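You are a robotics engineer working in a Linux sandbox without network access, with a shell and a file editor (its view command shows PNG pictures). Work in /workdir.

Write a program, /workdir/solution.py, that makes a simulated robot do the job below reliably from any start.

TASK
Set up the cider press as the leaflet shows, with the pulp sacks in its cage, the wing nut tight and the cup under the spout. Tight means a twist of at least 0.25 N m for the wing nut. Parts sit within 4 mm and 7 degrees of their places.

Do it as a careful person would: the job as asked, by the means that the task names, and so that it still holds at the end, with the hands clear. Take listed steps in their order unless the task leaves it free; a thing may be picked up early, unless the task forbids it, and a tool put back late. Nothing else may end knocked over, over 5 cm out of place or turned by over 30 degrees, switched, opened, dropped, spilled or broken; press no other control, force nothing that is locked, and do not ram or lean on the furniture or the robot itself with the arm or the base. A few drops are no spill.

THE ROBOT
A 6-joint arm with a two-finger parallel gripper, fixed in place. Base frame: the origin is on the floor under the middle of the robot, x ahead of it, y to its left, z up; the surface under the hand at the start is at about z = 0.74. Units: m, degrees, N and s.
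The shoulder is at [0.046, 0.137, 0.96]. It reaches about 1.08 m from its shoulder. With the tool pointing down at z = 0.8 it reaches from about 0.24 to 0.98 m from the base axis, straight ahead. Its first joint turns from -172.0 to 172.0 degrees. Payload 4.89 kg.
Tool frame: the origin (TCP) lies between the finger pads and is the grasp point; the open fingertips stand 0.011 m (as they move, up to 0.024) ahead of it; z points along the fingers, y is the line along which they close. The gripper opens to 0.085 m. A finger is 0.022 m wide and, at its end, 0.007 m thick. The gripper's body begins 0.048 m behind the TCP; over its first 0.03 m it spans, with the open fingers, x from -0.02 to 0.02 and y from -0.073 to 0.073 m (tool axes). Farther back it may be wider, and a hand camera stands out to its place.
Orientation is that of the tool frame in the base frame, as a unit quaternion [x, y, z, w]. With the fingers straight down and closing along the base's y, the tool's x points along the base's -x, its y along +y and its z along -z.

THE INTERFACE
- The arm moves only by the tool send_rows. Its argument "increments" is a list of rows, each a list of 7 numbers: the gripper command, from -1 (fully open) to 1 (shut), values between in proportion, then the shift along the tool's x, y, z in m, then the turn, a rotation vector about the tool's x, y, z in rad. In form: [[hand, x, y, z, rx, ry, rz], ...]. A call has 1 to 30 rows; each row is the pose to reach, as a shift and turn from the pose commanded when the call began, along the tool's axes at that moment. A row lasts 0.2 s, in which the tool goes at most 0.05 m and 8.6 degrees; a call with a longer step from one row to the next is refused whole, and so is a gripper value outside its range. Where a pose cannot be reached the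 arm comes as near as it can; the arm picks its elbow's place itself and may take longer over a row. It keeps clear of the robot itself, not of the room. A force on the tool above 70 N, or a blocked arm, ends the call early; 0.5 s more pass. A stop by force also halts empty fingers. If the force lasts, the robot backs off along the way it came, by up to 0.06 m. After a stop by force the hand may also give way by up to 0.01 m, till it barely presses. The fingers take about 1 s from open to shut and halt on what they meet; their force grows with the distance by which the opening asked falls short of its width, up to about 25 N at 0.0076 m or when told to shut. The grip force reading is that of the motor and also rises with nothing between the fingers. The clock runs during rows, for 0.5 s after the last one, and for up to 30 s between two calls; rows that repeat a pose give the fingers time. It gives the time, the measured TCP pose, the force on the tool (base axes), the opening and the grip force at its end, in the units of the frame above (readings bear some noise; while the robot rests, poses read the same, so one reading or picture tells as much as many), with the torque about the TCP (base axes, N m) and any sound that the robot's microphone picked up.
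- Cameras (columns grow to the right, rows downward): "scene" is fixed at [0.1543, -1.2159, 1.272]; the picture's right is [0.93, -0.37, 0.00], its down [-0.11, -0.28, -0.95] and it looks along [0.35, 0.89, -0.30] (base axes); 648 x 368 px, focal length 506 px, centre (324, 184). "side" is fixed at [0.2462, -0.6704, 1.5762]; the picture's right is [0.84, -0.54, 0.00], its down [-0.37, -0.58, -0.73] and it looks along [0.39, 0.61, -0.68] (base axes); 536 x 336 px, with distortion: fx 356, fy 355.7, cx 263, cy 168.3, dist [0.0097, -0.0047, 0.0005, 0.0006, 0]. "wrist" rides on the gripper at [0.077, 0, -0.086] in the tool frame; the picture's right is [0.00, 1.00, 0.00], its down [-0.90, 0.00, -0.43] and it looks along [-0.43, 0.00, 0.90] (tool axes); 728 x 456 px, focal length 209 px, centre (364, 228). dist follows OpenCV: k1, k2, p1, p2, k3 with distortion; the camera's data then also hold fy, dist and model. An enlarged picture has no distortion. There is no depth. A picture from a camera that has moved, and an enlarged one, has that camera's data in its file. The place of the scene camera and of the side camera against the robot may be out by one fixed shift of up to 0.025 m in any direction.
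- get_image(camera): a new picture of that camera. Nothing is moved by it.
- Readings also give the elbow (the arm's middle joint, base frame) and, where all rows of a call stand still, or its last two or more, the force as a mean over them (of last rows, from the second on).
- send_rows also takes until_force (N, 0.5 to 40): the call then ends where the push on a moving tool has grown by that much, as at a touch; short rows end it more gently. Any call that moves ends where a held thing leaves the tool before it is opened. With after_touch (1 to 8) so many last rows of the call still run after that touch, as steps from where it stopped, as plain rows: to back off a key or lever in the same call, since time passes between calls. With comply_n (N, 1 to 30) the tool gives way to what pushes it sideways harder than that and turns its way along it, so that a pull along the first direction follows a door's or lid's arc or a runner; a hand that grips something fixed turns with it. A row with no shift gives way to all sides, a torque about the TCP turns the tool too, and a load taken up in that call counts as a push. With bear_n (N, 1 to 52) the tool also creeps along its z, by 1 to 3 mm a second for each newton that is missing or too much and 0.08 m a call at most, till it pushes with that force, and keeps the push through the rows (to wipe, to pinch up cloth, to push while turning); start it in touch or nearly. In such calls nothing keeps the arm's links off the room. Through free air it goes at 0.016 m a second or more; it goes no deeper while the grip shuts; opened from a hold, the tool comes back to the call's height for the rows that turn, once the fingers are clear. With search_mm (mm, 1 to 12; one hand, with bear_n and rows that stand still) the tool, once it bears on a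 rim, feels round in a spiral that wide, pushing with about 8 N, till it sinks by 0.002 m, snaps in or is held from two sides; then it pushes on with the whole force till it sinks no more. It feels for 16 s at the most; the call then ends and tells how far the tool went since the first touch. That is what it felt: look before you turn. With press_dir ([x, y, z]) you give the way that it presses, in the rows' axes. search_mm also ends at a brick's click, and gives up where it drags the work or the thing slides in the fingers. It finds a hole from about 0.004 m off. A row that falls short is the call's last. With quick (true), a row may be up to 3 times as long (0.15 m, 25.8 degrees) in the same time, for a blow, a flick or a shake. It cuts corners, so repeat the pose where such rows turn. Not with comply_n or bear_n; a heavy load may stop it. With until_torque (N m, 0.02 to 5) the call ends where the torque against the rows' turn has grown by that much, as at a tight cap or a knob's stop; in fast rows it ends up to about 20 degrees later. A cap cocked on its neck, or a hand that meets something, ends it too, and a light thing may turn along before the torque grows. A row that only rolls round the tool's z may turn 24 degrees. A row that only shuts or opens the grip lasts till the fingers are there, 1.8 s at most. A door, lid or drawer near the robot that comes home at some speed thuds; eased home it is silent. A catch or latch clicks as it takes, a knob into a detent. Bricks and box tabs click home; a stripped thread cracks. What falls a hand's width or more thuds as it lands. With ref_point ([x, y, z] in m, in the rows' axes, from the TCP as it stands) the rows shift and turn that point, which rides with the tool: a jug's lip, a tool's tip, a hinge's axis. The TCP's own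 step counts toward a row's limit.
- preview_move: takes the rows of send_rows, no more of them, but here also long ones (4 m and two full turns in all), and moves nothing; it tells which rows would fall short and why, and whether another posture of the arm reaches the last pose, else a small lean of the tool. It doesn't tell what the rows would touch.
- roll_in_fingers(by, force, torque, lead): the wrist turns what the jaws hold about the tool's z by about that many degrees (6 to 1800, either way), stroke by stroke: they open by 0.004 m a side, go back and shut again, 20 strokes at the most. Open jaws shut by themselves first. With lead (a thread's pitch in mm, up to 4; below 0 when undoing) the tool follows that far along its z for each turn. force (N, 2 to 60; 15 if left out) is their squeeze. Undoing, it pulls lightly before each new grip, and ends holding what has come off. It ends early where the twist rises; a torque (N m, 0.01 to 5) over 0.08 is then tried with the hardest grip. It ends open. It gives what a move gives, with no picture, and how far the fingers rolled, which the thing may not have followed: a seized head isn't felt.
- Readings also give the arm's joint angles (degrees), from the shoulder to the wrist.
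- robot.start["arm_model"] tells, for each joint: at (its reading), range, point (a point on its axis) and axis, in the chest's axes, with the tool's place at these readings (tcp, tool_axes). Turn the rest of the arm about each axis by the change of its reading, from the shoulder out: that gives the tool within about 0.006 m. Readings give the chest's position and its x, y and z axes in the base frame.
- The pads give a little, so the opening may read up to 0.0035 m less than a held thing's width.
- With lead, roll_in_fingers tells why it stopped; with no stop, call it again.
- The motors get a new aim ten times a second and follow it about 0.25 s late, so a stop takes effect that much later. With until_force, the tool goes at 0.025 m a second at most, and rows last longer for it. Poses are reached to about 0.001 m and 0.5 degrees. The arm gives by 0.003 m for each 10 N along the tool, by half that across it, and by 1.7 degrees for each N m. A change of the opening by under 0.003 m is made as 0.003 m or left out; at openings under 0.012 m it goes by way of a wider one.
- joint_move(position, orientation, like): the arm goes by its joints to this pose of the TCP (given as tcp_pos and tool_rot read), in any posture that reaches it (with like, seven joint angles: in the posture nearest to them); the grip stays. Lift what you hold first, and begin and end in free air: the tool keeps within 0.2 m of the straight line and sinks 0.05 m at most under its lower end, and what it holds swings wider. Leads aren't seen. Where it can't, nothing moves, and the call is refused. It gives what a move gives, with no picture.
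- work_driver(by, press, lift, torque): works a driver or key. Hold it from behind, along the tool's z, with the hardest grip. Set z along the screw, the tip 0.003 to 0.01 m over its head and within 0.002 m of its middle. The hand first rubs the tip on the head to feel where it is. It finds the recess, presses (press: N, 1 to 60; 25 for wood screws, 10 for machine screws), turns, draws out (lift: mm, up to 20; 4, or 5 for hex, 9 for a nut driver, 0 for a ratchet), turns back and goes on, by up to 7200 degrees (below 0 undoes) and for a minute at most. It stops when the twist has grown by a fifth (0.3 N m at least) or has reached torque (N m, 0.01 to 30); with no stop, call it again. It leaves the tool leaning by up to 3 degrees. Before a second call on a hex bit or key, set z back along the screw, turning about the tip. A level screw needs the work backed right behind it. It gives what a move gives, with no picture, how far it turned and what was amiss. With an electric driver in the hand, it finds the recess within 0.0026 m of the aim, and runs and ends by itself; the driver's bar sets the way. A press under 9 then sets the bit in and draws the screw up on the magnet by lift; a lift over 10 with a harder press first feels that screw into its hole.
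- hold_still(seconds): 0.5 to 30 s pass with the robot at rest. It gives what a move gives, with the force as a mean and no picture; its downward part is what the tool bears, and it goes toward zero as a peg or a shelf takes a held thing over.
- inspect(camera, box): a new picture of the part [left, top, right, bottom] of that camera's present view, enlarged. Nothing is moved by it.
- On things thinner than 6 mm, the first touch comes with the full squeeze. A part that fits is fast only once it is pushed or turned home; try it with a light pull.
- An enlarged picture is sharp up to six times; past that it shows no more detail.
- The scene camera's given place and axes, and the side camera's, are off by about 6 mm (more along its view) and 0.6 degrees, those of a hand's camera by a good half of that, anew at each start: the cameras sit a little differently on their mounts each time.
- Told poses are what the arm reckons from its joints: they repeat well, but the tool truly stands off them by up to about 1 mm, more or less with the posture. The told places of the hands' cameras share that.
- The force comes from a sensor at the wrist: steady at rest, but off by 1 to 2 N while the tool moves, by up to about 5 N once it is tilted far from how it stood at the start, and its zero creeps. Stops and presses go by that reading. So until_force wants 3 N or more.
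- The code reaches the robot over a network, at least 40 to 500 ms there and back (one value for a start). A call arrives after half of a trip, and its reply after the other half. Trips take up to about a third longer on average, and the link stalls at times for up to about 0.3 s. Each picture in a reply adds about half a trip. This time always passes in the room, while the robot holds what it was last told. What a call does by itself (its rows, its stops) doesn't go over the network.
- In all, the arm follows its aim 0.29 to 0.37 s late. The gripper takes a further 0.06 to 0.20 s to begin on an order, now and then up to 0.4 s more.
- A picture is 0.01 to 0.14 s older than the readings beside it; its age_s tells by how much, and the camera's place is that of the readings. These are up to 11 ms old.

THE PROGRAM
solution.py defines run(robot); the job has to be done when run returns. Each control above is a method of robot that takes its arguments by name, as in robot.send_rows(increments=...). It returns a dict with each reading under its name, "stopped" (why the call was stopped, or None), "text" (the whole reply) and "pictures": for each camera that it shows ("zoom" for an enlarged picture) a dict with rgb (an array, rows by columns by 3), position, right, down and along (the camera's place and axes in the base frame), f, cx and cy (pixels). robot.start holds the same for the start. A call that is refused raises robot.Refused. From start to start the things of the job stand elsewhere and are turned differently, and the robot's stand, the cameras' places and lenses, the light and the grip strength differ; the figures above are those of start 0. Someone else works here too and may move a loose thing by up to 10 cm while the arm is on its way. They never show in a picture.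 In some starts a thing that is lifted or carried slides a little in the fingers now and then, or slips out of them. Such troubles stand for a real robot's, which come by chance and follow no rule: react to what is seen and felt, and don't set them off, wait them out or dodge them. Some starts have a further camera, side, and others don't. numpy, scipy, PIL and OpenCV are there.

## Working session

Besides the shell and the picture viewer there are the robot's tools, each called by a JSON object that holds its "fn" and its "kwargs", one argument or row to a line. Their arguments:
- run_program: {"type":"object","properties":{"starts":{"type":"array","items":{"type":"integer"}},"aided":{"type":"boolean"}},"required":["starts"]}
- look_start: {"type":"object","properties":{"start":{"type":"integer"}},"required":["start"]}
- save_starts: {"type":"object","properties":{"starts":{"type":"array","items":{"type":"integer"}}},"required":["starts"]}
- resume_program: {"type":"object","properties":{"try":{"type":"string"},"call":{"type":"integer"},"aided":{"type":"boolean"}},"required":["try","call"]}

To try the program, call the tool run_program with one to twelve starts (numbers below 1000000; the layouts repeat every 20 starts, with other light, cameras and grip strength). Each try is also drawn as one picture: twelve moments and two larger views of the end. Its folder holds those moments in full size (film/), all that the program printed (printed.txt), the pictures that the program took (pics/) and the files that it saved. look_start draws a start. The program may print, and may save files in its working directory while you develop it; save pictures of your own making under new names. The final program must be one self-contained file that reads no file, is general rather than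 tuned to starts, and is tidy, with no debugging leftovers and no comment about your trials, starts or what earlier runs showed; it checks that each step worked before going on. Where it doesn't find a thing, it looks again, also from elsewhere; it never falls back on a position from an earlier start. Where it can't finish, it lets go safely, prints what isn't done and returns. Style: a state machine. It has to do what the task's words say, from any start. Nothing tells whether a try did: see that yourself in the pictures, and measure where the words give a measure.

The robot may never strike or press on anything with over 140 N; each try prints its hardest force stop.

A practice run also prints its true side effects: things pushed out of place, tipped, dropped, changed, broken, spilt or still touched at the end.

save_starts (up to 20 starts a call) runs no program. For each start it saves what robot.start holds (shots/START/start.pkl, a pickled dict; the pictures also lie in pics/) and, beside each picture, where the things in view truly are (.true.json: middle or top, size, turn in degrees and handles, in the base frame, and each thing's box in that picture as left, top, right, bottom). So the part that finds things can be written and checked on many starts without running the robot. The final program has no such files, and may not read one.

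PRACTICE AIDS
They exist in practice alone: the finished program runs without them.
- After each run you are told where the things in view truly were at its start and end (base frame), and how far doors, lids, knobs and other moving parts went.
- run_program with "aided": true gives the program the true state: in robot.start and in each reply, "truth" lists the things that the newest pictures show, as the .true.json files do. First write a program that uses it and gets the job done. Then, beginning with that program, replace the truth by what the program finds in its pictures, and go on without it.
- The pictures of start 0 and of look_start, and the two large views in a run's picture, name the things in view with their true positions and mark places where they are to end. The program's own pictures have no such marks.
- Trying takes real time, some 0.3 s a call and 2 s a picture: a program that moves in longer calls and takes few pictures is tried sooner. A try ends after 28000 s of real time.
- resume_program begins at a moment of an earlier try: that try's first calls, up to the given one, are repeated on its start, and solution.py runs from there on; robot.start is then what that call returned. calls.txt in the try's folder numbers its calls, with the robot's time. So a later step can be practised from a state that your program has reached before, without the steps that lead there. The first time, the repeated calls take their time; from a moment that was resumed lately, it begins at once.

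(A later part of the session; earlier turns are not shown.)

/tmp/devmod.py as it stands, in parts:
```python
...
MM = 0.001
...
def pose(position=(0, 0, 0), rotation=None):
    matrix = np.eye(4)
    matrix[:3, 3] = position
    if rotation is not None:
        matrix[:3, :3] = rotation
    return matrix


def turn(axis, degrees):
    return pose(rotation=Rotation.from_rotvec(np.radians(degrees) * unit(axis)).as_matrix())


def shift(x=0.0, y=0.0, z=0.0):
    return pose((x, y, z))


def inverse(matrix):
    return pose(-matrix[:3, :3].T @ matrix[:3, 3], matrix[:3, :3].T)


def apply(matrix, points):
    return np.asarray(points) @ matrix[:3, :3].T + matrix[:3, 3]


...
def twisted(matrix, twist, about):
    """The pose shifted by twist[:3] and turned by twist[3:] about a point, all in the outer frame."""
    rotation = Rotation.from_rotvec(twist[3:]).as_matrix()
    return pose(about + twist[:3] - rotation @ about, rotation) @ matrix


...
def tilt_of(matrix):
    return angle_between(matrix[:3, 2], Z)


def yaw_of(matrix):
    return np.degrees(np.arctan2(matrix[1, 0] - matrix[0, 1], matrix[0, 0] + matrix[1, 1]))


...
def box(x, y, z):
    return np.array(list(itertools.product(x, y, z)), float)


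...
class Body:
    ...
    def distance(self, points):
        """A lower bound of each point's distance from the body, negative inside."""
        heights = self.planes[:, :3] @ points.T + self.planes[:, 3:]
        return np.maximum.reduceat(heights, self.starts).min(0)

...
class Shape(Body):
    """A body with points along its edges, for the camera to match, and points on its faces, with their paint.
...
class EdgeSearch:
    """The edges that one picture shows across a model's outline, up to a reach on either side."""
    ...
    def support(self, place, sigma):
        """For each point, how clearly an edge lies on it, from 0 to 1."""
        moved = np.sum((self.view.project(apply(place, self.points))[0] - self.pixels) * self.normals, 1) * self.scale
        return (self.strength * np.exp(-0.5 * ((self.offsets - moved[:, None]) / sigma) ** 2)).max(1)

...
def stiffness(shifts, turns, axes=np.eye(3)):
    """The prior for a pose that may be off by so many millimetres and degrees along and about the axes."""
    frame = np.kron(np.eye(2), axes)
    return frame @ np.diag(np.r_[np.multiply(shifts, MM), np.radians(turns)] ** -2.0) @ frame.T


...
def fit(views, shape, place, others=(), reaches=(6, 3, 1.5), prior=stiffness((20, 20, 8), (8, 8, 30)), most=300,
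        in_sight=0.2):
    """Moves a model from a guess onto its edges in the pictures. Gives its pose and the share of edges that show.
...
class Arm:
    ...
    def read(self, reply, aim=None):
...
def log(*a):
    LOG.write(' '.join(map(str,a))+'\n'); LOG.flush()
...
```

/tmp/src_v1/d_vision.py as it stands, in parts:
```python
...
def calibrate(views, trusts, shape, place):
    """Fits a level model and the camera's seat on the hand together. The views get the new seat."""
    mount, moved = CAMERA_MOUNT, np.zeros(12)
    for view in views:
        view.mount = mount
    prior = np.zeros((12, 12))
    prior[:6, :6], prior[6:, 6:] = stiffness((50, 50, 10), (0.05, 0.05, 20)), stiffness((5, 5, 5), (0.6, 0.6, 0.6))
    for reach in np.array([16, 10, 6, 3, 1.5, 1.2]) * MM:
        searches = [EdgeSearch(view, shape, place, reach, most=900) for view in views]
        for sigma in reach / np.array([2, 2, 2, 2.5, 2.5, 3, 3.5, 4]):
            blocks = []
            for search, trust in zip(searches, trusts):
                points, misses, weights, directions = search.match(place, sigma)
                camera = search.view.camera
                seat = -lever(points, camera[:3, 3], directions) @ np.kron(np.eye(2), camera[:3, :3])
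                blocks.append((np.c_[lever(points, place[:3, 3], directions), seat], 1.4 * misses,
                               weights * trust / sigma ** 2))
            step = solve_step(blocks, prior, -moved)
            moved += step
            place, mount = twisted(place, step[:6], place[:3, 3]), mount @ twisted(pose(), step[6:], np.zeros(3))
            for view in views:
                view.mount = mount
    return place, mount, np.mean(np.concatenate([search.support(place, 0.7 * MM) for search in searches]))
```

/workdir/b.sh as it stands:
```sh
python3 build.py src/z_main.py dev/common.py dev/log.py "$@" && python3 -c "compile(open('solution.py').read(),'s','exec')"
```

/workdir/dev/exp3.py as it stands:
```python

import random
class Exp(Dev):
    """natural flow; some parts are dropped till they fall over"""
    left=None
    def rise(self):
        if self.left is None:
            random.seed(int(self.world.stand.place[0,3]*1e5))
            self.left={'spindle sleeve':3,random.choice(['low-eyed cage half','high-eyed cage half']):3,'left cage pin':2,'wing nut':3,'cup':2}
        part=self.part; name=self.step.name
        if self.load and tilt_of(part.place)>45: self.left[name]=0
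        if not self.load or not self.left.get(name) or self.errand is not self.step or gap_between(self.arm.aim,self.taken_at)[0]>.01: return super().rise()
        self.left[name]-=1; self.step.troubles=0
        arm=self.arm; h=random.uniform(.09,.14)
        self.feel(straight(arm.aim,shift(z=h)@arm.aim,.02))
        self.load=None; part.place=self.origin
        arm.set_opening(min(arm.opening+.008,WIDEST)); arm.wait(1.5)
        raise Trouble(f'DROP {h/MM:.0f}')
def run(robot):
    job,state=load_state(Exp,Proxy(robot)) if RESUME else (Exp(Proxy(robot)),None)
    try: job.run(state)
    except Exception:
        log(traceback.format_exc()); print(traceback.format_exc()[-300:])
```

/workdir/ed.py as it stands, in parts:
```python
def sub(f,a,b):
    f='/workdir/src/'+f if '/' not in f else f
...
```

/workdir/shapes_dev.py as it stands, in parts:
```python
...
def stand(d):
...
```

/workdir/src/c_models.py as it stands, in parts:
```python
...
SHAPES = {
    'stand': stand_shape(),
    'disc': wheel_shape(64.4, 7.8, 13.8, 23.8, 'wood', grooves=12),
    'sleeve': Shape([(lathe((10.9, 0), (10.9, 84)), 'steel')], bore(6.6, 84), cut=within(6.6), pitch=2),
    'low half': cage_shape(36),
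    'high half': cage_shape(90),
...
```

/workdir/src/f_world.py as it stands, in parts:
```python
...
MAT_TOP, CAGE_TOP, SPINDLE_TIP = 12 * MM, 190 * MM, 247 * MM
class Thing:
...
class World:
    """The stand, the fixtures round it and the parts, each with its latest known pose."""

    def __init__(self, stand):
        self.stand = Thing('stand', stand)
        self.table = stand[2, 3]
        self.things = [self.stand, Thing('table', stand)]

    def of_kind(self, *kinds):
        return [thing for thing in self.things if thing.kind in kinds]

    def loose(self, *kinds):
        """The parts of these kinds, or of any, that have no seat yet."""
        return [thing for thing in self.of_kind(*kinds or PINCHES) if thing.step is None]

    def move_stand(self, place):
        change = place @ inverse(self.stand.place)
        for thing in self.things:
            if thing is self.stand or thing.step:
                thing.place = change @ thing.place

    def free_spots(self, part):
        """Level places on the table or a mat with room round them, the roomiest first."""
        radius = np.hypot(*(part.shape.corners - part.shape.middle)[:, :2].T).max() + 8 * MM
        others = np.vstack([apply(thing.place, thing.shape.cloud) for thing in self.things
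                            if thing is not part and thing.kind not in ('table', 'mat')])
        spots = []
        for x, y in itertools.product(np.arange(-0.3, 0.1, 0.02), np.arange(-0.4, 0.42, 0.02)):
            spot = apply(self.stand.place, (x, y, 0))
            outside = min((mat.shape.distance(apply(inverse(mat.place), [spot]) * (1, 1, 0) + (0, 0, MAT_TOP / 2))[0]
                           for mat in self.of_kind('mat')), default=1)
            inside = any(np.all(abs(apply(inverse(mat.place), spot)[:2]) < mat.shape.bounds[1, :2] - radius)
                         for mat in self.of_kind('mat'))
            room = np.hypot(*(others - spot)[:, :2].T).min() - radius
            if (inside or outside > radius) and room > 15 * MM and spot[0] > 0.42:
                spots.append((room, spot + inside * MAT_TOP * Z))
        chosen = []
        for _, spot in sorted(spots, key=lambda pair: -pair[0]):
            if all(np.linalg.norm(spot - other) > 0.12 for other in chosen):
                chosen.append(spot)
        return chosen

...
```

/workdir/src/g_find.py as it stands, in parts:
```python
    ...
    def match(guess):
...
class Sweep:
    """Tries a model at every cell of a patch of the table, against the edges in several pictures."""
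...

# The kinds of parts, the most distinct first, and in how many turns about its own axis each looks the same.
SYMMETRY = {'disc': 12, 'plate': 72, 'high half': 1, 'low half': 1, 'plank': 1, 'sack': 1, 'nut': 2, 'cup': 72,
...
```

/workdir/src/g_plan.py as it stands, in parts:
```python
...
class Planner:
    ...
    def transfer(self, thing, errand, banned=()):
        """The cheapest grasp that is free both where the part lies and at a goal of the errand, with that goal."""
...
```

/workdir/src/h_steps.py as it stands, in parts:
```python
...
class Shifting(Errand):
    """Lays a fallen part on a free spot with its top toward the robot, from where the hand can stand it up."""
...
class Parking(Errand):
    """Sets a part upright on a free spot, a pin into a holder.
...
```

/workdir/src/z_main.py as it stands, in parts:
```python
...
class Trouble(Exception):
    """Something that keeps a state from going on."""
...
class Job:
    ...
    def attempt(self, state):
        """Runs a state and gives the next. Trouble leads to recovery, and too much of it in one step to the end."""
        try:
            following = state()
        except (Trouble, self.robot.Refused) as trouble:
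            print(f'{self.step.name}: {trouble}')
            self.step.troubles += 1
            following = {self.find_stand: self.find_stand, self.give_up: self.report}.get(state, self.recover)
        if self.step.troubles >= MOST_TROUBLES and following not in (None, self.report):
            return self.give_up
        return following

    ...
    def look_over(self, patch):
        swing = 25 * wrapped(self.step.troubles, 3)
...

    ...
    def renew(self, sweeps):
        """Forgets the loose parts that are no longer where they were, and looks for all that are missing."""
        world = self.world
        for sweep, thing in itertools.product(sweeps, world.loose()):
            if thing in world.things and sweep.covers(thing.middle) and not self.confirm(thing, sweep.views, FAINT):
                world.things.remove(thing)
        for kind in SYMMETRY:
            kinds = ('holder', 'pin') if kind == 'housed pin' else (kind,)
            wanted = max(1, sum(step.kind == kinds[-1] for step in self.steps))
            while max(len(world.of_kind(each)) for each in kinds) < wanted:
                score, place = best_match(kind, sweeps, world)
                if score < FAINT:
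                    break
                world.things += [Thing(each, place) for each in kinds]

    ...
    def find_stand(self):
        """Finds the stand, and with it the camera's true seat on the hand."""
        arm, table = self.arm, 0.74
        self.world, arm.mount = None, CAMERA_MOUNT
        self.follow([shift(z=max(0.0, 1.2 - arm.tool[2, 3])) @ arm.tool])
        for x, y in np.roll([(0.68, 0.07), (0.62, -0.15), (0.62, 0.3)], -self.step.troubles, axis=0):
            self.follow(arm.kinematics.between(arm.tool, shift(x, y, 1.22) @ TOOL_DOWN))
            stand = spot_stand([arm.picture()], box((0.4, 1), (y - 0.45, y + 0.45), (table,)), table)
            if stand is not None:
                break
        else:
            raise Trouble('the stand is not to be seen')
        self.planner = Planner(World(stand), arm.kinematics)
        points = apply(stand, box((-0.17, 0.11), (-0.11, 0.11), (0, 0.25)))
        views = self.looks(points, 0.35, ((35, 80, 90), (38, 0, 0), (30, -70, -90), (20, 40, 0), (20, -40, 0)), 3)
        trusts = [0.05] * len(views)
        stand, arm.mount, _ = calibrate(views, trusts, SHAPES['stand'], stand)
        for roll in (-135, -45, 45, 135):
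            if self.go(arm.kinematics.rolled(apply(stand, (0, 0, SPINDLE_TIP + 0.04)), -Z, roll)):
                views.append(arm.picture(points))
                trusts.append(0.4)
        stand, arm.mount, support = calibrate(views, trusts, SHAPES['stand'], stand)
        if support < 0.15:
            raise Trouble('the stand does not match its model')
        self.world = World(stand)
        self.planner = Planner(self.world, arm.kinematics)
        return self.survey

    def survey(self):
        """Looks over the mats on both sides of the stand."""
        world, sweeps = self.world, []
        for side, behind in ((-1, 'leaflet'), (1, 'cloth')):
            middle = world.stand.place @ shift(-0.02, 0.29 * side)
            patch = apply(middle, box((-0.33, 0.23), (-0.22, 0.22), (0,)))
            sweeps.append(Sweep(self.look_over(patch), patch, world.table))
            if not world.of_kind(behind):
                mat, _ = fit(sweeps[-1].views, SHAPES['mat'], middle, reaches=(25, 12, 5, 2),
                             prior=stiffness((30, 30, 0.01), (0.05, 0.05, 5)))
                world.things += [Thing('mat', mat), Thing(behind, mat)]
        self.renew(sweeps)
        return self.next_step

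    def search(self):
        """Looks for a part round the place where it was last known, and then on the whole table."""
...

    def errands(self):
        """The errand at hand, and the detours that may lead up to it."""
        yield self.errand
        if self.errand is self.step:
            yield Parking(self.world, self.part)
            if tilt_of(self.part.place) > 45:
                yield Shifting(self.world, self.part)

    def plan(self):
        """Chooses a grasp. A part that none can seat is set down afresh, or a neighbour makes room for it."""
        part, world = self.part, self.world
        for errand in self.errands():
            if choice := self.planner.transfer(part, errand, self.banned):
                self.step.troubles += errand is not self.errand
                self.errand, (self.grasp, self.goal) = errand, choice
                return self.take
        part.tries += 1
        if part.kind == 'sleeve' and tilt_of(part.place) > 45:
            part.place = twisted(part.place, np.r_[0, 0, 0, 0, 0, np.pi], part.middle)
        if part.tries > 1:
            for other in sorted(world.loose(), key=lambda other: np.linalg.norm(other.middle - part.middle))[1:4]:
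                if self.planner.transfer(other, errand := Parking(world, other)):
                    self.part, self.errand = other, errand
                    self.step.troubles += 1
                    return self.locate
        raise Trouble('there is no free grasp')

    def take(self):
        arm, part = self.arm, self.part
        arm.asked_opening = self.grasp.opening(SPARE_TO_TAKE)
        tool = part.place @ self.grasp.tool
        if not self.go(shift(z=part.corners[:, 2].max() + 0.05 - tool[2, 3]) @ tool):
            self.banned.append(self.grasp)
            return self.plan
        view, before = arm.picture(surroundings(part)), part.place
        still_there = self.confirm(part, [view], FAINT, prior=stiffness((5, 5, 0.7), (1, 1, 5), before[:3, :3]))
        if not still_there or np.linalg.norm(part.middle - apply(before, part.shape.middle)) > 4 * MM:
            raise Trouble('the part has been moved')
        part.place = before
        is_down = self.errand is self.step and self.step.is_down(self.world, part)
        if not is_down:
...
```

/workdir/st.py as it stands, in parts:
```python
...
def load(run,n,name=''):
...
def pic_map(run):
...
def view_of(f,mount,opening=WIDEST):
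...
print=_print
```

```bash
cd /workdir && cat src/b_solid.py; cat ed.py; grep -n "'mat'\|leaflet'\|'cloth'" src/*.py; grep '^>>' runs/030_start68/log.txt; grep '^==\|found' runs/030_start68/log.txt | tail -42 | cut -c1-200
```

```text
# ---------------------------------------------------------------------------------------------------------------
# Solid models: unions of convex pieces, given in millimetres
# ---------------------------------------------------------------------------------------------------------------

def box(x, y, z):
    return np.array(list(itertools.product(x, y, z)), float)


def arc(radius, z, start=0, end=360, count=25, centre=(0, 0)):
    angles = np.radians(np.linspace(start, end, count))
    return np.c_[centre[0] + radius * np.cos(angles), centre[1] + radius * np.sin(angles), np.full(count, z)]


def lathe(*profile, count=24, centre=(0, 0)):
    """Corners of a round piece from its (radius, height) pairs."""
    return np.vstack([arc(radius, z, count=count + 1, centre=centre)[:-1] for radius, z in profile])


def rod(start, end, radius):
    axis = unit(np.subtract(end, start))
    across = unit(np.cross(axis, np.eye(3)[np.argmin(abs(axis))]))
    ring = arc(radius, 0, count=17)[:-1] @ np.array([across, np.cross(axis, across), axis])
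    return np.vstack([ring + start, ring + end])


class Body:
    """Convex pieces, as the planes that bound them."""

    def __init__(self, planes):
        self.planes = np.vstack(planes)
        self.starts = np.cumsum([0] + [len(piece) for piece in planes[:-1]])

    def distance(self, points):
        """A lower bound of each point's distance from the body, negative inside."""
        heights = self.planes[:, :3] @ points.T + self.planes[:, 3:]
        return np.maximum.reduceat(heights, self.starts).min(0)

    def hides(self, points, eye, grow=-0.4 * MM):
        """Which points have the body between them and the eye."""
        at_points = self.planes[:, :3] @ points.T + (self.planes[:, 3:] - grow)
        slope = (self.planes[:, :3] @ eye + self.planes[:, 3] - grow)[:, None] - at_points
        crossing = -at_points / np.where(abs(slope) < 1e-12, 1e-12, slope)
        enter = np.maximum.reduceat(np.where(slope < 0, crossing, 0), self.starts)
        leave = np.minimum.reduceat(np.where(slope >= 0, crossing, 1), self.starts)
        return (enter < leave).any(0)


def bounding_planes(corners):
    return np.unique(ConvexHull(corners).equations.round(7), axis=0)


class Shape(Body):
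    """A body with points along its edges, for the camera to match, and points on its faces, with their paint.

    pieces: (corners, paint); a piece without paint is only an obstacle and shows no edges.
    marks: (polyline, normal) for edges that the pieces lack, such as the rim of a bore.
    cut: tells which points lie in a hollow of the pieces.
    """

    def __init__(self, pieces, marks=(), cut=None, pitch=2.5):
        super().__init__([bounding_planes(corners * MM) for corners, _ in pieces])
        edges, faces, paints = [], [], []
        for corners, paint in pieces:
            hull = ConvexHull(corners)
            spots = self._face_points(hull, 1.6 * pitch)
            faces.append(spots)
            paints += [paint or ''] * len(spots)
            if paint:
                edges += self._hull_edges(hull, pitch)
        edges, faces = np.vstack(edges or [np.zeros((0, 13))]), np.vstack(faces)
        exposed = self.distance((edges[:, :3] + 0.3 * unit(edges[:, 6:9] + edges[:, 9:12])) * MM) > 0
        outside = self.distance((faces[:, :3] + 0.3 * faces[:, 3:]) * MM) > 0
        if cut:
            exposed &= ~cut(edges[:, :3])
            outside &= ~cut(faces[:, :3])
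        lines = [self._along(a, b, normal, normal, True, pitch)
                 for line, normal in marks for a, b in zip(line, line[1:])]
        edges = np.vstack([edges[exposed]] + lines)
        self.points, self.tangents = edges[:, :3] * MM, edges[:, 3:6]
        self.sides, self.sharp = (edges[:, 6:9], edges[:, 9:12]), edges[:, 12] > 0
        self.skin, self.skin_normals = faces[outside, :3] * MM, faces[outside, 3:]
        self.paints = np.array(paints)[outside]
        corners = np.vstack([corners for corners, _ in pieces]) * MM
        self.vertices, self.corners = corners, corners[ConvexHull(corners).vertices]
        self.bounds = np.array([corners.min(0), corners.max(0)])
        self.middle = self.bounds.mean(0)
        self.radius = np.linalg.norm(corners - self.middle, axis=1).max()
        self.cloud = np.vstack([self.skin, corners])

    @staticmethod
    def _along(a, b, normal, other_normal, sharp, pitch):
        count = max(1, round(np.linalg.norm(b - a) / pitch))
        points = a + np.outer((np.arange(count) + 0.5) / count, b - a)
        return np.c_[points, np.tile(np.r_[unit(b - a), normal, other_normal, sharp], (count, 1))]

    def _hull_edges(self, hull, pitch):
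        normals = hull.equations[:, :3]
        for face, corner in itertools.product(range(len(normals)), range(3)):
            neighbour = hull.neighbors[face, corner]
            bend = normals[face] @ normals[neighbour]
            if neighbour > face and bend < 0.99995:
                a, b = hull.points[np.delete(hull.simplices[face], corner)]
                yield self._along(a, b, normals[face], normals[neighbour], bend < 0.8, pitch)

    @staticmethod
    def _face_points(hull, pitch):
        triangles = hull.points[hull.simplices]
        areas = np.linalg.norm(np.cross(triangles[:, 1] - triangles[:, 0], triangles[:, 2] - triangles[:, 0]), axis=1)
        count = max(8, int(hull.area / pitch ** 2))
        index = np.arange(count) + 0.5
        which = np.searchsorted(np.cumsum(areas) / areas.sum(), index / count)
        a, b = np.sqrt(index * 0.7548777 % 1), index * 0.5698403 % 1
        weights = np.c_[1 - a, a * (1 - b), a * b]
        return np.c_[np.einsum('nk,nkd->nd', weights, triangles[which]), hull.equations[which, :3]]

    def outline(self, eye):
        """Indices of the edge points that show from an eye given in the shape's own frame."""
        sight = unit(eye - self.points)
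        first, second = (np.sum(side * sight, 1) for side in self.sides)
        index = np.flatnonzero(np.where(self.sharp, np.maximum(first, second) > 0.05, first * second < 0))
        return index[~self.hides(self.points[index], eye)]
def sub(f,a,b):
    f='/workdir/src/'+f if '/' not in f else f
    s=open(f).read(); assert s.count(a)==1,(f,a,s.count(a)); open(f,'w').write(s.replace(a,b))
src/a_head.py:1:"""Sets up the cider press in the leaflet's order.
src/c_models.py:91:    'mat': Shape([(box((-160, 160), (-160, 160), (0, 11)), 'mat')], pitch=5),
src/c_models.py:93:    'leaflet': Shape([(np.vstack([box((175, 450), (-210, 280), (0,)), box((335, 450), (-210, 280), (300,))]), None)],
src/c_models.py:95:    'cloth': Shape([(np.vstack([box((165, 400), (-280, 30), (0,)), box((205, 400), (-280, 30), (90,))]), None)],
src/f_world.py:7:BULKY = ('table', 'mat', 'leaflet', 'cloth')
src/f_world.py:56:                            if thing is not part and thing.kind not in ('table', 'mat')])
src/f_world.py:61:                           for mat in self.of_kind('mat')), default=1)
src/f_world.py:63:                         for mat in self.of_kind('mat'))
src/g_find.py:193:    shape, taken = SHAPES[kind], [thing for thing in world.things if thing.kind not in ('table', 'mat', 'cloth')]
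src/h_steps.py:4:# Errands: the leaflet's steps, and putting a part aside
src/z_main.py:267:        for side, behind in ((-1, 'leaflet'), (1, 'cloth')):
src/z_main.py:272:                mat, _ = fit(sweeps[-1].views, SHAPES['mat'], middle, reaches=(25, 12, 5, 2),
src/z_main.py:274:                world.things += [Thing('mat', mat), Thing(behind, mat)]
>> drain disc: miss 0.32 TRUE [-0.5 -0.6  0.1] yaw 2 tilt 0 t151
>>! spindle sleeve: DROP 102
>>! spindle sleeve: DROP 119
>>! spindle sleeve: DROP 133
>> spindle sleeve: miss 0.35 TRUE [-0.5  0.4  0. ] yaw 0 tilt 0 t292
>>! low-eyed cage half: DROP 133
>>! low-eyed cage half: DROP 126
>>! low-eyed cage half: there is no free grasp
>>! Not done: the low-eyed cage half is not in place; the high-eyed cage half is not in place; the left cage pin is not in place; the right cage pin is not in place; the far pulp sack is not in place; the near pulp sack is not in place; the far plank is not in place; the near plank is not in place; the left block is not in place; the right block is not in place; the thrust plate is not in place; the wing nut is not in place; the cup is not in place; the wing nut is not tight
== release low-eyed cage half #394 t596
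== next_step low-eyed cage half #396 t599
== locate low-eyed cage half #396 t599
== plan low-eyed cage half #406 t609
== locate low-eyed cage half #406 t609
== plan low-eyed cage half #412 t616
== take low-eyed cage half #412 t616
== carry low-eyed cage half #420 t630
== set_down low-eyed cage half #424 t634
== release low-eyed cage half #428 t645
== next_step low-eyed cage half #430 t648
== locate low-eyed cage half #430 t648
== plan low-eyed cage half #440 t657
== locate low-eyed cage half #440 t657
== plan low-eyed cage half #446 t663
== take low-eyed cage half #446 t663
== carry low-eyed cage half #456 t679
== set_down low-eyed cage half #462 t686
== release low-eyed cage half #465 t694
== next_step low-eyed cage half #467 t697
== locate low-eyed cage half #467 t697
== plan low-eyed cage half #477 t706
== locate low-eyed cage half #477 t706
== plan low-eyed cage half #483 t713
== take low-eyed cage half #483 t713
== carry low-eyed cage half #491 t727
== set_down low-eyed cage half #495 t732
== release low-eyed cage half #499 t743
== next_step low-eyed cage half #501 t746
== locate low-eyed cage half #501 t746
== plan low-eyed cage half #511 t754
== locate low-eyed cage half #511 t754
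== plan low-eyed cage half #517 t761
== take low-eyed cage half #517 t761
== carry low-eyed cage half #525 t774
== set_down low-eyed cage half #529 t779
== release low-eyed cage half #533 t790
== next_step low-eyed cage half #535 t793
== locate low-eyed cage half #535 t793
== plan low-eyed cage half #545 t802
== give_up low-eyed cage half #545 t802
== report low-eyed cage half #545 t802
```

```bash
cd /workdir && grep -n 'grasp lean\|fit#\|found\|>>' runs/030_start68/log.txt | sed -n '/DROP 126/,$p' | cut -c1-170 | head -70; ls runs/030_start68/*.jpg | tail -40 | tr '\n' ' '
```

```text
220:>>! low-eyed cage half: DROP 126
230:>  fit#240 low half x2 0.00 NO moved [ 2.  -4.2 -1.6] 2deg | truth d[-120.7   27.4   20.1] yaw -64 tilt 0/90
235:>  fit#249 high half x3 0.40 moved [ 0.1 -0.  -0.2] 0deg | truth d[-0.7 -0.6 -0.9] yaw 0 tilt 0/0
236:>  fit#249 cup x3 0.46 moved [-0.2  0.1 -0.1] 1deg | truth d[ 0.6 -0.9 -0.5] yaw 2 tilt 1/0
237:>  found low half[864, 320, 783]/90
242:>  fit#255 low half x2 0.36 moved [ 0.2  0.4 -0. ] 0deg | truth d[1.2 0.5 1. ] yaw 6 tilt 90/90
244:>>! low-eyed cage half: there is no free grasp
254:>  fit#270 low half x3 0.36 moved [ 0.1 -0.2 -0.4] 0deg | truth d[1.3 0.3 0.5] yaw 6 tilt 90/90
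259:>  fit#276 pin x2 0.51 moved [-1.1  0.  -1.8] 2deg | truth d[ 1.3  1.1 -1.9] yaw 2 tilt 3/2
262:>  grasp lean 3/0 at [-0.   0.  97.3] Parking
264:>  fit#279 pin x1 0.63 moved [ 0.7 -0.5  0.2] 2deg | truth d[ 2.   0.6 -1.7] yaw 1 tilt 2/2
265:>  fit#279 pin x3 0.64 moved [ 0.  -0.4  0.9] 1deg | truth d[ 1.3  0.6 -0.9] yaw -2 tilt 2/2
290:>  fit#304 low half x3 0.38 moved [-0.1 -0.3  0.4] 0deg | truth d[ 1.1 -0.   0.9] yaw 6 tilt 90/90
295:>  fit#310 pin x2 0.64 moved [ 0.1 -0.1 -0.9] 5deg | truth d[ 0.3  0.6 -0.9] yaw 1 tilt 2/2
298:>  grasp lean 2/0 at [-0.   0.  97.3] Parking
300:>  fit#313 pin x1 0.68 moved [0.4 0.2 0.1] 1deg | truth d[ 0.7  0.7 -0.8] yaw -0 tilt 2/2
301:>  fit#313 pin x3 0.67 moved [0.  0.1 0.1] 3deg | truth d[ 0.3  0.7 -0.8] yaw -2 tilt 2/2
326:>  fit#338 low half x3 0.37 moved [ 0.2  0.4 -0.2] 0deg | truth d[1.4 0.3 0.7] yaw 6 tilt 90/90
331:>  fit#344 pin x2 0.66 moved [-0.  -1.8 -0.6] 8deg | truth d[ 0.2 -0.1 -0.6] yaw 2 tilt 3/4
334:>  grasp lean 3/0 at [-0.   0.  97.3] Parking
336:>  fit#347 pin x1 0.65 moved [0.5 0.2 0.1] 1deg | truth d[ 0.7  0.1 -0.5] yaw -2 tilt 3/4
337:>  fit#347 pin x3 0.65 moved [-0.   0.1 -0.2] 6deg | truth d[ 0.2  0.  -0.8] yaw -2 tilt 4/4
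362:>  fit#372 low half x3 0.37 moved [-0.4 -0.3  0.6] 0deg | truth d[0.9 0.  1.3] yaw 6 tilt 90/90
367:>  fit#378 pin x2 0.64 moved [ 0.3 -1.  -0.9] 7deg | truth d[ 0.5 -0.2 -0.9] yaw 2 tilt 3/4
370:>  grasp lean 3/0 at [-0.   0.  97.3] Parking
372:>  fit#381 pin x1 0.65 moved [0.6 0.4 0.1] 1deg | truth d[ 1.2  0.2 -0.8] yaw 1 tilt 3/4
373:>  fit#381 pin x3 0.68 moved [-0.   0.2  0.2] 5deg | truth d[ 0.5  0.  -0.7] yaw 2 tilt 4/4
398:>  fit#406 low half x3 0.36 moved [ 0.6  0.4 -0.9] 0deg | truth d[1.5 0.4 0.4] yaw 6 tilt 90/90
403:>  fit#412 pin x2 0.69 moved [ 0.2 -0.1 -0.8] 7deg | truth d[ 0.4 -0.3 -0.8] yaw 1 tilt 2/2
406:>  grasp lean 2/0 at [-0.   0.  97.3] Parking
408:>  fit#415 pin x1 0.69 moved [0.4 0.  0.1] 1deg | truth d[ 0.8 -0.3 -0.7] yaw 0 tilt 2/2
409:>  fit#415 pin x3 0.68 moved [ 0.   0.1 -0. ] 5deg | truth d[ 0.4 -0.3 -0.8] yaw 1 tilt 2/2
434:>  fit#440 low half x3 0.37 moved [-0.2 -0.1  0.7] 0deg | truth d[1.3 0.3 1.1] yaw 6 tilt 90/90
439:>  fit#446 pin x2 0.67 moved [-0.1 -1.8 -0.4] 5deg | truth d[ 0.1 -0.1 -0.4] yaw 1 tilt 3/3
442:>  grasp lean 3/0 at [-0.   0.  97.3] Parking
444:>  fit#449 pin x1 0.66 moved [0.5 0.1 0.1] 2deg | truth d[ 0.5  0.  -0.3] yaw -0 tilt 3/3
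445:>  fit#449 pin x3 0.68 moved [ 0.   0.1 -0.1] 9deg | truth d[ 0.1 -0.  -0.5] yaw -0 tilt 3/3
473:>  fit#477 low half x3 0.37 moved [ 0.1 -0.2 -0.5] 0deg | truth d[1.4 0.2 0.6] yaw 6 tilt 90/90
478:>  fit#483 pin x2 0.68 moved [-1.6  0.8 -0.7] 6deg | truth d[ 0.6 -0.4 -0.7] yaw -2 tilt 2/2
481:>  grasp lean 2/0 at [-0.   0.  97.3] Parking
483:>  fit#486 pin x1 0.68 moved [0.8 0.3 0.1] 1deg | truth d[ 1.4 -0.1 -0.6] yaw 2 tilt 2/2
484:>  fit#486 pin x3 0.66 moved [0.  0.3 0.4] 11deg | truth d[ 0.6 -0.1 -0.3] yaw 2 tilt 2/2
509:>  fit#511 low half x3 0.37 moved [-0.1  0.   0.5] 0deg | truth d[1.3 0.2 1.1] yaw 6 tilt 90/90
514:>  fit#517 pin x2 0.64 moved [-0.1  0.2 -0.6] 4deg | truth d[ 1.1 -0.1 -0.6] yaw 2 tilt 1/1
517:>  grasp lean 1/0 at [-0.   0.  97.3] Parking
519:>  fit#520 pin x1 0.67 moved [ 0.3 -0.   0.1] 1deg | truth d[ 1.4 -0.1 -0.5] yaw 1 tilt 1/1
520:>  fit#520 pin x3 0.70 moved [-0.  -0.   0.1] 5deg | truth d[ 1.1 -0.1 -0.5] yaw 2 tilt 1/1
545:>  fit#545 low half x3 0.37 moved [ 0.2 -0.2  0.2] 0deg | truth d[1.5 0.  1.3] yaw 6 tilt 90/90
549:>>! Not done: the low-eyed cage half is not in place; the high-eyed cage half is not in place; the left cage pin is not in place; the right cage pin is not in place; 
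runs/030_start68/fit_0415_3.jpg runs/030_start68/fit_0440_3.jpg runs/030_start68/fit_0446_2.jpg runs/030_start68/fit_0449_1.jpg runs/030_start68/fit_0449_3.jpg runs/030_start68/fit_0477_3.jpg runs/030_start68/fit_0483_2.jpg runs/030_start68/fit_0486_1.jpg runs/030_start68/fit_0486_3.jpg runs/030_start68/fit_0511_3.jpg runs/030_start68/fit_0517_2.jpg runs/030_start68/fit_0520_1.jpg runs/030_start68/fit_0520_3.jpg runs/030_start68/fit_0545_3.jpg runs/030_start68/hold_0058.jpg runs/030_start68/hold_0063.jpg runs/030_start68/hold_0156.jpg runs/030_start68/hold_0160.jpg runs/030_start68/hold_0284.jpg runs/030_start68/hold_0288.jpg runs/030_start68/hold_0318.jpg runs/030_start68/hold_0322.jpg runs/030_start68/hold_0352.jpg runs/030_start68/hold_0356.jpg runs/030_start68/hold_0386.jpg runs/030_start68/hold_0390.jpg runs/030_start68/hold_0420.jpg runs/030_start68/hold_0424.jpg runs/030_start68/hold_0454.jpg runs/030_start68/hold_0456.jpg runs/030_start68/hold_0460.jpg runs/030_start68/hold_0462.jpg runs/030_start68/hold_0491.jpg runs/030_start68/hold_0495.jpg runs/030_start68/hold_0525.jpg runs/030_start68/hold_0529.jpg runs/030_start68/scan_0043_0.jpg runs/030_start68/scan_0043_1.jpg runs/030_start68/scan_0212_0.jpg runs/030_start68/scan_0249_0.jpg 
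```

View /workdir/runs/030_start68/fit_0545_3.jpg

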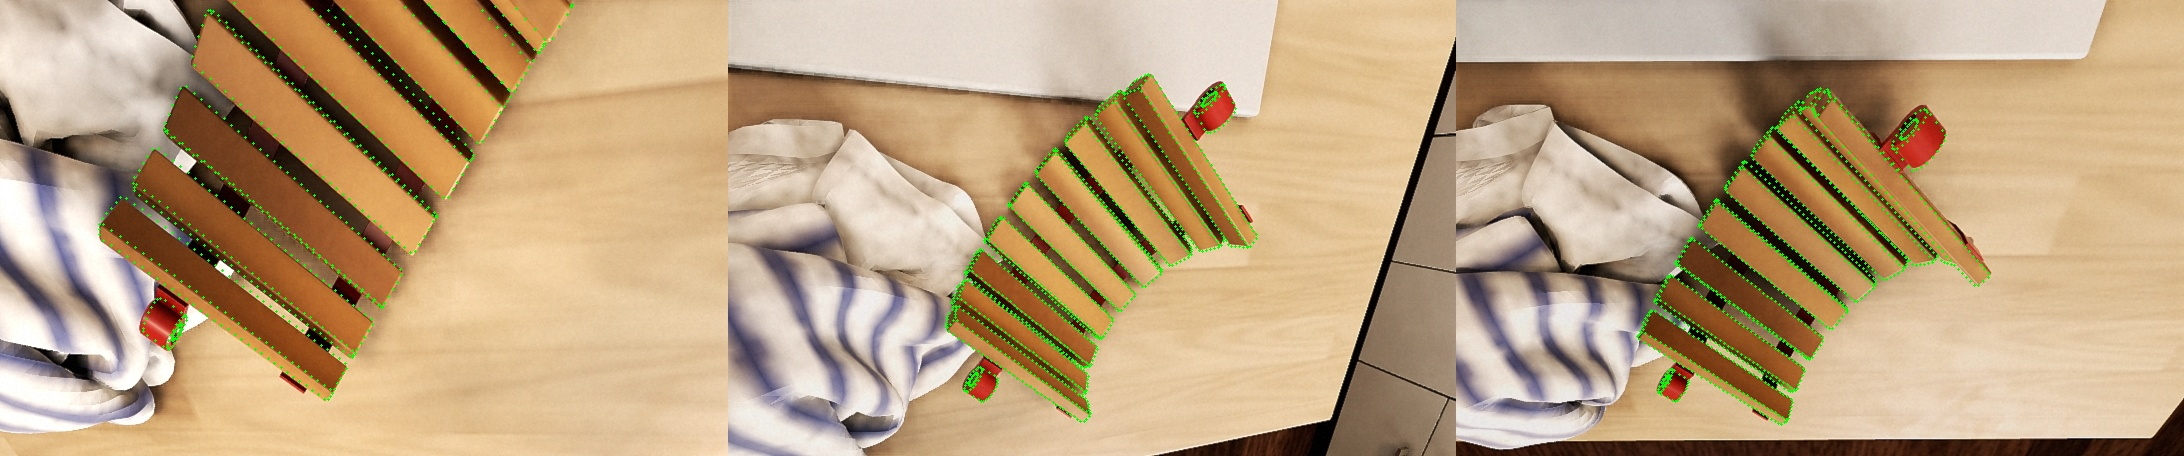

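```bash
cd /workdir && export OMP_NUM_THREADS=1 && cp -r src src_bak_030 && cat > e1.py <<'E'
from ed import sub
sub('c_models.py',"""    'mat': Shape([(box((-160, 160), (-160, 160), (0, 11)), 'mat')], pitch=5),
""","""    'mats': Shape([(box((-160, 160), (y - 160, y + 160), (0, 11)), 'mat') for y in (-290, 290)], pitch=5),
""")
sub('c_models.py',"""    'leaflet': Shape([(np.vstack([box((175, 450), (-210, 280), (0,)), box((335, 450), (-210, 280), (300,))]), None)],
""","""    'leaflet': Shape([(np.vstack([box((175, 450), (-500, -10), (0,)), box((335, 450), (-500, -10), (300,))]), None)],
""")
sub('c_models.py',"""    'cloth': Shape([(np.vstack([box((165, 400), (-280, 30), (0,)), box((205, 400), (-280, 30), (90,))]), None)],
                   pitch=50),
""","""    'cloth': Shape([(np.vstack([box((165, 400), (10, 320), (0,)), box((205, 400), (10, 320), (90,))]), None)], pitch=50),
""")
sub('f_world.py',"BULKY = ('table', 'mat', 'leaflet', 'cloth')","BULKY = ('table', 'mats', 'leaflet', 'cloth')")
sub('f_world.py','''    """The stand, the fixtures round it and the parts, each with its latest known pose."""
''','''    """The stand, the fixtures round it and the parts, each with its latest known pose.

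    The bench is the frame of the fixtures, midway between the two mats.
    """
''')
sub('f_world.py',"""        self.table = stand[2, 3]
""","""        self.table, self.bench = stand[2, 3], shift(*stand[:3, 3]) @ shift(-15 * MM)
""")
sub('f_world.py','''    def move_stand(self, place):''','''    def patches(self):
        """The corners of the table's two halves, on which loose parts lie."""
        return [apply(self.bench, box((-0.33, 0.23), (y - 0.22, y + 0.22), (0,))) for y in (-0.29, 0.29)]

    def furnish(self, bench):
        self.bench = bench
        self.things += [Thing(kind, bench) for kind in ('mats', 'leaflet', 'cloth')]

    def move_stand(self, place):''')
sub('f_world.py',"""thing.kind not in ('table', 'mat')])""","""thing.kind not in ('table', 'mats')])""")
sub('f_world.py',"""            spot = apply(self.stand.place, (x, y, 0))
            outside = min((mat.shape.distance(apply(inverse(mat.place), [spot]) * (1, 1, 0) + (0, 0, MAT_TOP / 2))[0]
                           for mat in self.of_kind('mat')), default=1)
            inside = any(np.all(abs(apply(inverse(mat.place), spot)[:2]) < mat.shape.bounds[1, :2] - radius)
                         for mat in self.of_kind('mat'))
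            room = np.hypot(*(others - spot)[:, :2].T).min() - radius
            if (inside or outside > radius) and room > 15 * MM and spot[0] > 0.42:
                spots.append((room, spot + inside * MAT_TOP * Z))
""","""            spot, off_mat = apply(self.bench, (x, y, 0)), max(abs(x), abs(abs(y) - 0.29)) - 0.16
            room = np.hypot(*(others - spot)[:, :2].T).min() - radius
            if abs(off_mat) > radius and room > 15 * MM and spot[0] > 0.42:
                spots.append((room, spot + (off_mat < 0) * MAT_TOP * Z))
""")
sub('f_world.py',"np.arange(-0.3, 0.1, 0.02)","np.arange(-0.3, 0.12, 0.02)")
sub('g_find.py',"if thing.kind not in ('table', 'mat', 'cloth')]","if thing.kind not in ('table', 'mats', 'cloth')]")
sub('g_find.py','''# The kinds of parts, the most distinct''','''def spot_mats(views, guess):
    """The pose of the pair of mats, from guesses round the place where the stand suggests them."""
    level = stiffness((30, 30, 0.01), (0.05, 0.05, 2))
    fits = (fit(views, SHAPES['mats'], shift(x, y) @ guess, reaches=(25, 12, 5, 2), prior=level, most=150)
            for x in np.arange(-0.12, 0.13, 0.03) for y in (-0.03, 0, 0.03))
    return max(fits, key=lambda match: match[1])[0]


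# The kinds of parts, the most distinct''')
sub('z_main.py',"""        world, sweeps = self.world, []
        for side, behind in ((-1, 'leaflet'), (1, 'cloth')):
            middle = world.stand.place @ shift(-0.02, 0.29 * side)
            patch = apply(middle, box((-0.33, 0.23), (-0.22, 0.22), (0,)))
            sweeps.append(Sweep(self.look_over(patch), patch, world.table))
            if not world.of_kind(behind):
                mat, _ = fit(sweeps[-1].views, SHAPES['mat'], middle, reaches=(25, 12, 5, 2),
                             prior=stiffness((30, 30, 0.01), (0.05, 0.05, 5)))
                world.things += [Thing('mat', mat), Thing(behind, mat)]
        self.renew(sweeps)
""","""        world = self.world
        right, left = (self.look_over(patch) for patch in world.patches())
        if not world.of_kind('mats'):
            world.furnish(spot_mats(right + left, world.bench))
        self.renew([Sweep(views, patch, world.table) for views, patch in zip((right, left), world.patches())])
""")
sub('z_main.py','''    def errands(self):
        """The errand at hand, and the detours that may lead up to it."""
        yield self.errand
        if self.errand is self.step:
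            yield Parking(self.world, self.part)
            if tilt_of(self.part.place) > 45:
                yield Shifting(self.world, self.part)

    def plan(self):
        """Chooses a grasp. A part that none can seat is set down afresh, or a neighbour makes room for it."""
        part, world = self.part, self.world
        for errand in self.errands():
            if choice := self.planner.transfer(part, errand, self.banned):
                self.step.troubles += errand is not self.errand
                self.errand, (self.grasp, self.goal) = errand, choice
                return self.take
        part.tries += 1
        if part.kind == 'sleeve' and tilt_of(part.place) > 45:
            part.place = twisted(part.place, np.r_[0, 0, 0, 0, 0, np.pi], part.middle)
        if part.tries > 1:
            for other in sorted(world.loose(), key=lambda other: np.linalg.norm(other.middle - part.middle))[1:4]:
                if self.planner.transfer(other, errand := Parking(world, other)):
                    self.part, self.errand = other, errand
                    self.step.troubles += 1
                    return self.locate
        raise Trouble('there is no free grasp')
''','''    def errands(self):
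        """The errand at hand, and the detours that may lead up to it."""
        yield self.errand
        if self.errand is self.step:
            yield Parking(self.world, self.part)
            if tilt_of(self.part.place) > 45:
                yield Shifting(self.world, self.part)

    def choose(self):
        """The first errand for which there is a free grasp, with that grasp and its goal; or None."""
        for errand in self.errands():
            if choice := self.planner.transfer(self.part, errand, self.banned):
                return errand, *choice
        return None

    def hindrance(self):
        """A loose thing that keeps the fingers from the part, or None."""
        world, things, blocker = self.world, self.world.things, None
        others = [thing for thing in world.loose() + world.of_kind('cloth')
                  if thing is not self.part and thing.kind != 'pin']
        others.sort(key=lambda other: other.shape.distance(apply(inverse(other.place), self.part.corners)).min())
        for count, other in enumerate(others[:3], 1):
            world.things = [thing for thing in things if thing not in others[:count]]
            if self.choose():
                blocker = other
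                break
        world.things = things
        return blocker

    def plan(self):
        """Chooses a grasp. A part that none can seat is set down afresh, or a neighbour makes room for it."""
        part, world = self.part, self.world
        if choice := self.choose():
            self.step.troubles += choice[0] is not self.errand
            self.errand, self.grasp, self.goal = choice
            return self.take
        part.tries += 1
        if part.kind == 'sleeve' and tilt_of(part.place) > 45:
            part.place = twisted(part.place, np.r_[0, 0, 0, 0, 0, np.pi], part.middle)
        if part.tries > 1 and (other := self.hindrance()):
            self.step.troubles += 1
            if other.kind == 'cloth':  # It is soft, so the fingers may feel their way past it.
                world.things.remove(other)
            else:
                self.part, self.errand = other, Parking(world, other)
            return self.locate
        raise Trouble('there is no free grasp')
''')
E
python3 e1.py && cat > t1.py <<'E'
exec(open('st.py').read())
import time
SHAPES['mat']=SHAPES['mats']
for r in sorted(glob.glob('runs/02[4-68-9]*')+glob.glob('runs/03*')):
    run=os.path.basename(r)
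    fs=sorted(glob.glob(r+'/state_*survey.pkl'))
    if not fs: continue
    n=int(os.path.basename(fs[0]).split('_')[1])
    job=load(run,n,'survey'); m=pic_map(run)
    views=[view_of(m[k],job.arm.mount) for k in sorted(m) if k>n][:6]
    S=job.world.stand.place
    out=[]
    for d in ((0,0),(.1,0.02),(-.09,-.03)):
        t=time.time(); b=spot_mats(views,shift(*S[:3,3])@shift(-.015+d[0],d[1])); 
        out.append(f"{((b-S)[:2,3]/MM).round()} {yaw_of(b):.1f}")
    print(run,*out,f'{time.time()-t:.0f}s',round(fit(views,SHAPES['mats'],b,reaches=(2,))[1],2))
E
timeout 560 python3 -u t1.py
```

```text
026_start49 [-12.   0.] -0.0 [-12.   0.] -0.0 [-12.   0.] -0.0 1s 0.47
026_start57 [-13.  -2.] -0.1 [-13.  -2.] -0.1 [-13.  -2.] -0.1 1s 0.34
026_start58 [-11.   0.] 0.2 [-11.   0.] 0.2 [-11.   0.] 0.2 1s 0.66
026_start65 [-13.   2.] 0.3 [-13.   2.] 0.2 [-13.   2.] 0.3 1s 0.38
028_start60 [-25.   1.] 0.4 [-25.   1.] 0.4 [-25.   1.] 0.4 1s 0.35
028_start63 [-11.   1.] 0.0 [-11.   1.] 0.0 [-11.   1.] 0.0 1s 0.58
028_start66 [-32.  -7.] -0.0 [-32.  -7.] -0.0 [-32.  -7.] -0.0 1s 0.61
028_start79 [-39.  -6.] -0.1 [-39.  -6.] -0.1 [-39.  -6.] -0.1 1s 0.55
029_start62 [-23.  -7.] 0.0 [-23.  -7.] 0.0 [-23.  -7.] 0.0 1s 0.52
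029_start64 [-12.   0.] -0.0 [-12.   0.] -0.0 [-12.   0.] -0.0 1s 0.62
030_start68 [-14.  -4.] -0.0 [-14.  -4.] -0.0 [-14.  -4.] -0.0 1s 0.62
030_start71 [ 49. -10.] 0.0 [ 49. -10.] 0.0 [36. -9.] 2.0 1s 0.16
```

```bash
cd /workdir && export OMP_NUM_THREADS=1 && cat > t1.py <<'E'
exec(open('st.py').read())
import time
np.set_printoptions(precision=2)
SHAPES['mat']=SHAPES['mats']
for r in sorted(glob.glob('runs/02[4-68-9]*')+glob.glob('runs/03*')):
    run=os.path.basename(r)
    fs=sorted(glob.glob(r+'/state_*survey.pkl'))
    if not fs: continue
    n=int(os.path.basename(fs[0]).split('_')[1])
    job=load(run,n,'survey'); m=pic_map(run)
    views=[view_of(m[k],job.arm.mount) for k in sorted(m) if k<=n][-7:]
    S=job.world.stand.place
    print(run,np.array([EdgeSearch(v,SHAPES['stand'],S,1.2*MM,most=900).support(S,.7*MM).mean() for v in views]), [np.array([EdgeSearch(v,SHAPES['stand'],shift(d)@S,1.2*MM,most=900).support(shift(d)@S,.7*MM).mean() for v in views]).max().round(2) for d in (.004,.01,.03)])
E
timeout 560 python3 -u t1.py; grep -h -i 'moved\b' runs/0*/printed.txt | sort | uniq -c
```

```text
026_start49 [0.66 0.58 0.73 0.61 0.6  0.62 0.58] [np.float64(0.39), np.float64(0.29), np.float64(0.2)]
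026_start57 [0.62 0.53 0.64 0.53 0.6  0.61 0.56] [np.float64(0.35), np.float64(0.25), np.float64(0.17)]
026_start58 [0.56 0.53 0.61 0.48 0.54 0.49 0.55] [np.float64(0.33), np.float64(0.24), np.float64(0.16)]
026_start65 [0.56 0.53 0.68 0.51 0.55 0.5  0.48] [np.float64(0.37), np.float64(0.25), np.float64(0.14)]
028_start60 [0.61 0.53 0.6  0.46 0.55 0.53 0.48] [np.float64(0.31), np.float64(0.22), np.float64(0.11)]
028_start63 [0.47 0.47 0.67 0.47 0.48 0.43 0.4 ] [np.float64(0.37), np.float64(0.27), np.float64(0.18)]
028_start66 [0.6  0.59 0.63 0.53 0.6  0.55 0.55] [np.float64(0.36), np.float64(0.26), np.float64(0.16)]
028_start79 [0.67 0.62 0.68 0.58 0.63 0.67 0.57] [np.float64(0.42), np.float64(0.25), np.float64(0.15)]
029_start62 [0.68 0.61 0.72 0.59 0.66 0.62 0.59] [np.float64(0.4), np.float64(0.28), np.float64(0.19)]
029_start64 [0.65 0.62 0.72 0.63 0.62 0.63 0.61] [np.float64(0.41), np.float64(0.25), np.float64(0.15)]
030_start68 [0.64 0.6  0.73 0.57 0.65 0.61 0.55] [np.float64(0.39), np.float64(0.28), np.float64(0.11)]
030_start71 [0.62 0.59 0.72 0.57 0.65 0.59 0.57] [np.float64(0.41), np.float64(0.27), np.float64(0.18)]
      3 cup: the stand has been moved
      1 drain disc: the part has been moved
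      1 far pulp sack: the part has been moved
      1 high-eyed cage half: the part has been moved
      1 wing nut: the part has been moved
```

```bash
cd /workdir && grep -l -i 'has been moved' runs/0*/printed.txt; cat > e1.py <<'E'
from ed import sub
sub('d_vision.py','''together. The views get the new seat."""''','''together. Gives both, and each view's support.

    The views get the new seat.
    """''')
sub('d_vision.py',"""    return place, mount, np.mean(np.concatenate([search.support(place, 0.7 * MM) for search in searches]))""",
"""    return place, mount, [search.support(place, 0.7 * MM).sum() / max(len(search.points), 1) for search in searches]""")
sub('z_main.py',"""        stand, arm.mount, support = calibrate(views, trusts, SHAPES['stand'], stand)
        if support < 0.15:
            raise Trouble('the stand does not match its model')
""","""        stand, arm.mount, supports = calibrate(views, trusts, SHAPES['stand'], stand)
        if np.mean(supports) < 0.25 or min(supports) < max(supports) / (2 + self.step.troubles):
            raise Trouble('the pictures do not agree on where the stand is')
""")
E
python3 e1.py; grep -n "support < 0.15" -B8 -A8 src/z_main.py | head -60
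```

```text
runs/017_start42/printed.txt
runs/022_start45/printed.txt
runs/026_start49/printed.txt
runs/026_start57/printed.txt
runs/028_start60/printed.txt
557-        return self.recheck_stand if self.rise() else self.report
558-
559-    def recheck_stand(self):
560-        stand = self.world.stand
561-        self.arm.asked_opening = WIDEST
562-        views = self.looks(surroundings(stand, 0), 0.35, ((30, 70), (30, -70), (35, 0), (10, 0)), 2)
563-        level = stiffness((10, 10, 0.3), (0.05, 0.05, 10))
564-        place, support = fit(views, stand.shape, stand.place, self.world.bodies(stand), prior=level)
565:        if support < 0.15:
566-            place = spot_stand(views, box((-0.15, 0.15), (-0.15, 0.15), (0,)) + stand.middle, self.world.table)
567-            if place is None:
568-                raise Trouble('the stand is not to be seen')
569-            place, _ = fit(views, stand.shape, place, prior=level)
570-        if max(np.divide(gap_between(place, stand.place), (2 * MM, 1))) > 1:
571-            self.world.move_stand(place)
572-        return self.next_step
573-
```

```bash
cd /workdir && cat > e1.py <<'E'
from ed import sub
sub('z_main.py',"except (Trouble, self.robot.Refused) as trouble:","except (Trouble, self.robot.Refused, np.linalg.LinAlgError) as trouble:")
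sub('dev/exp3.py',"""    left=None
""","""    left=None
    faked=False
    def carry(self):
        if self.step.name=='far plank' and not self.faked:
            self.faked=True; s=self.world.stand.place; new=shift(.05,.01)@s@turn(Z,6)
            self.goal=new@inverse(s)@self.goal; self.world.move_stand(new); log('>> FAKE stand move')
        return super().carry()
""")
E
python3 e1.py; sh b.sh dev/exp3.py
```

```text
(no output)
```

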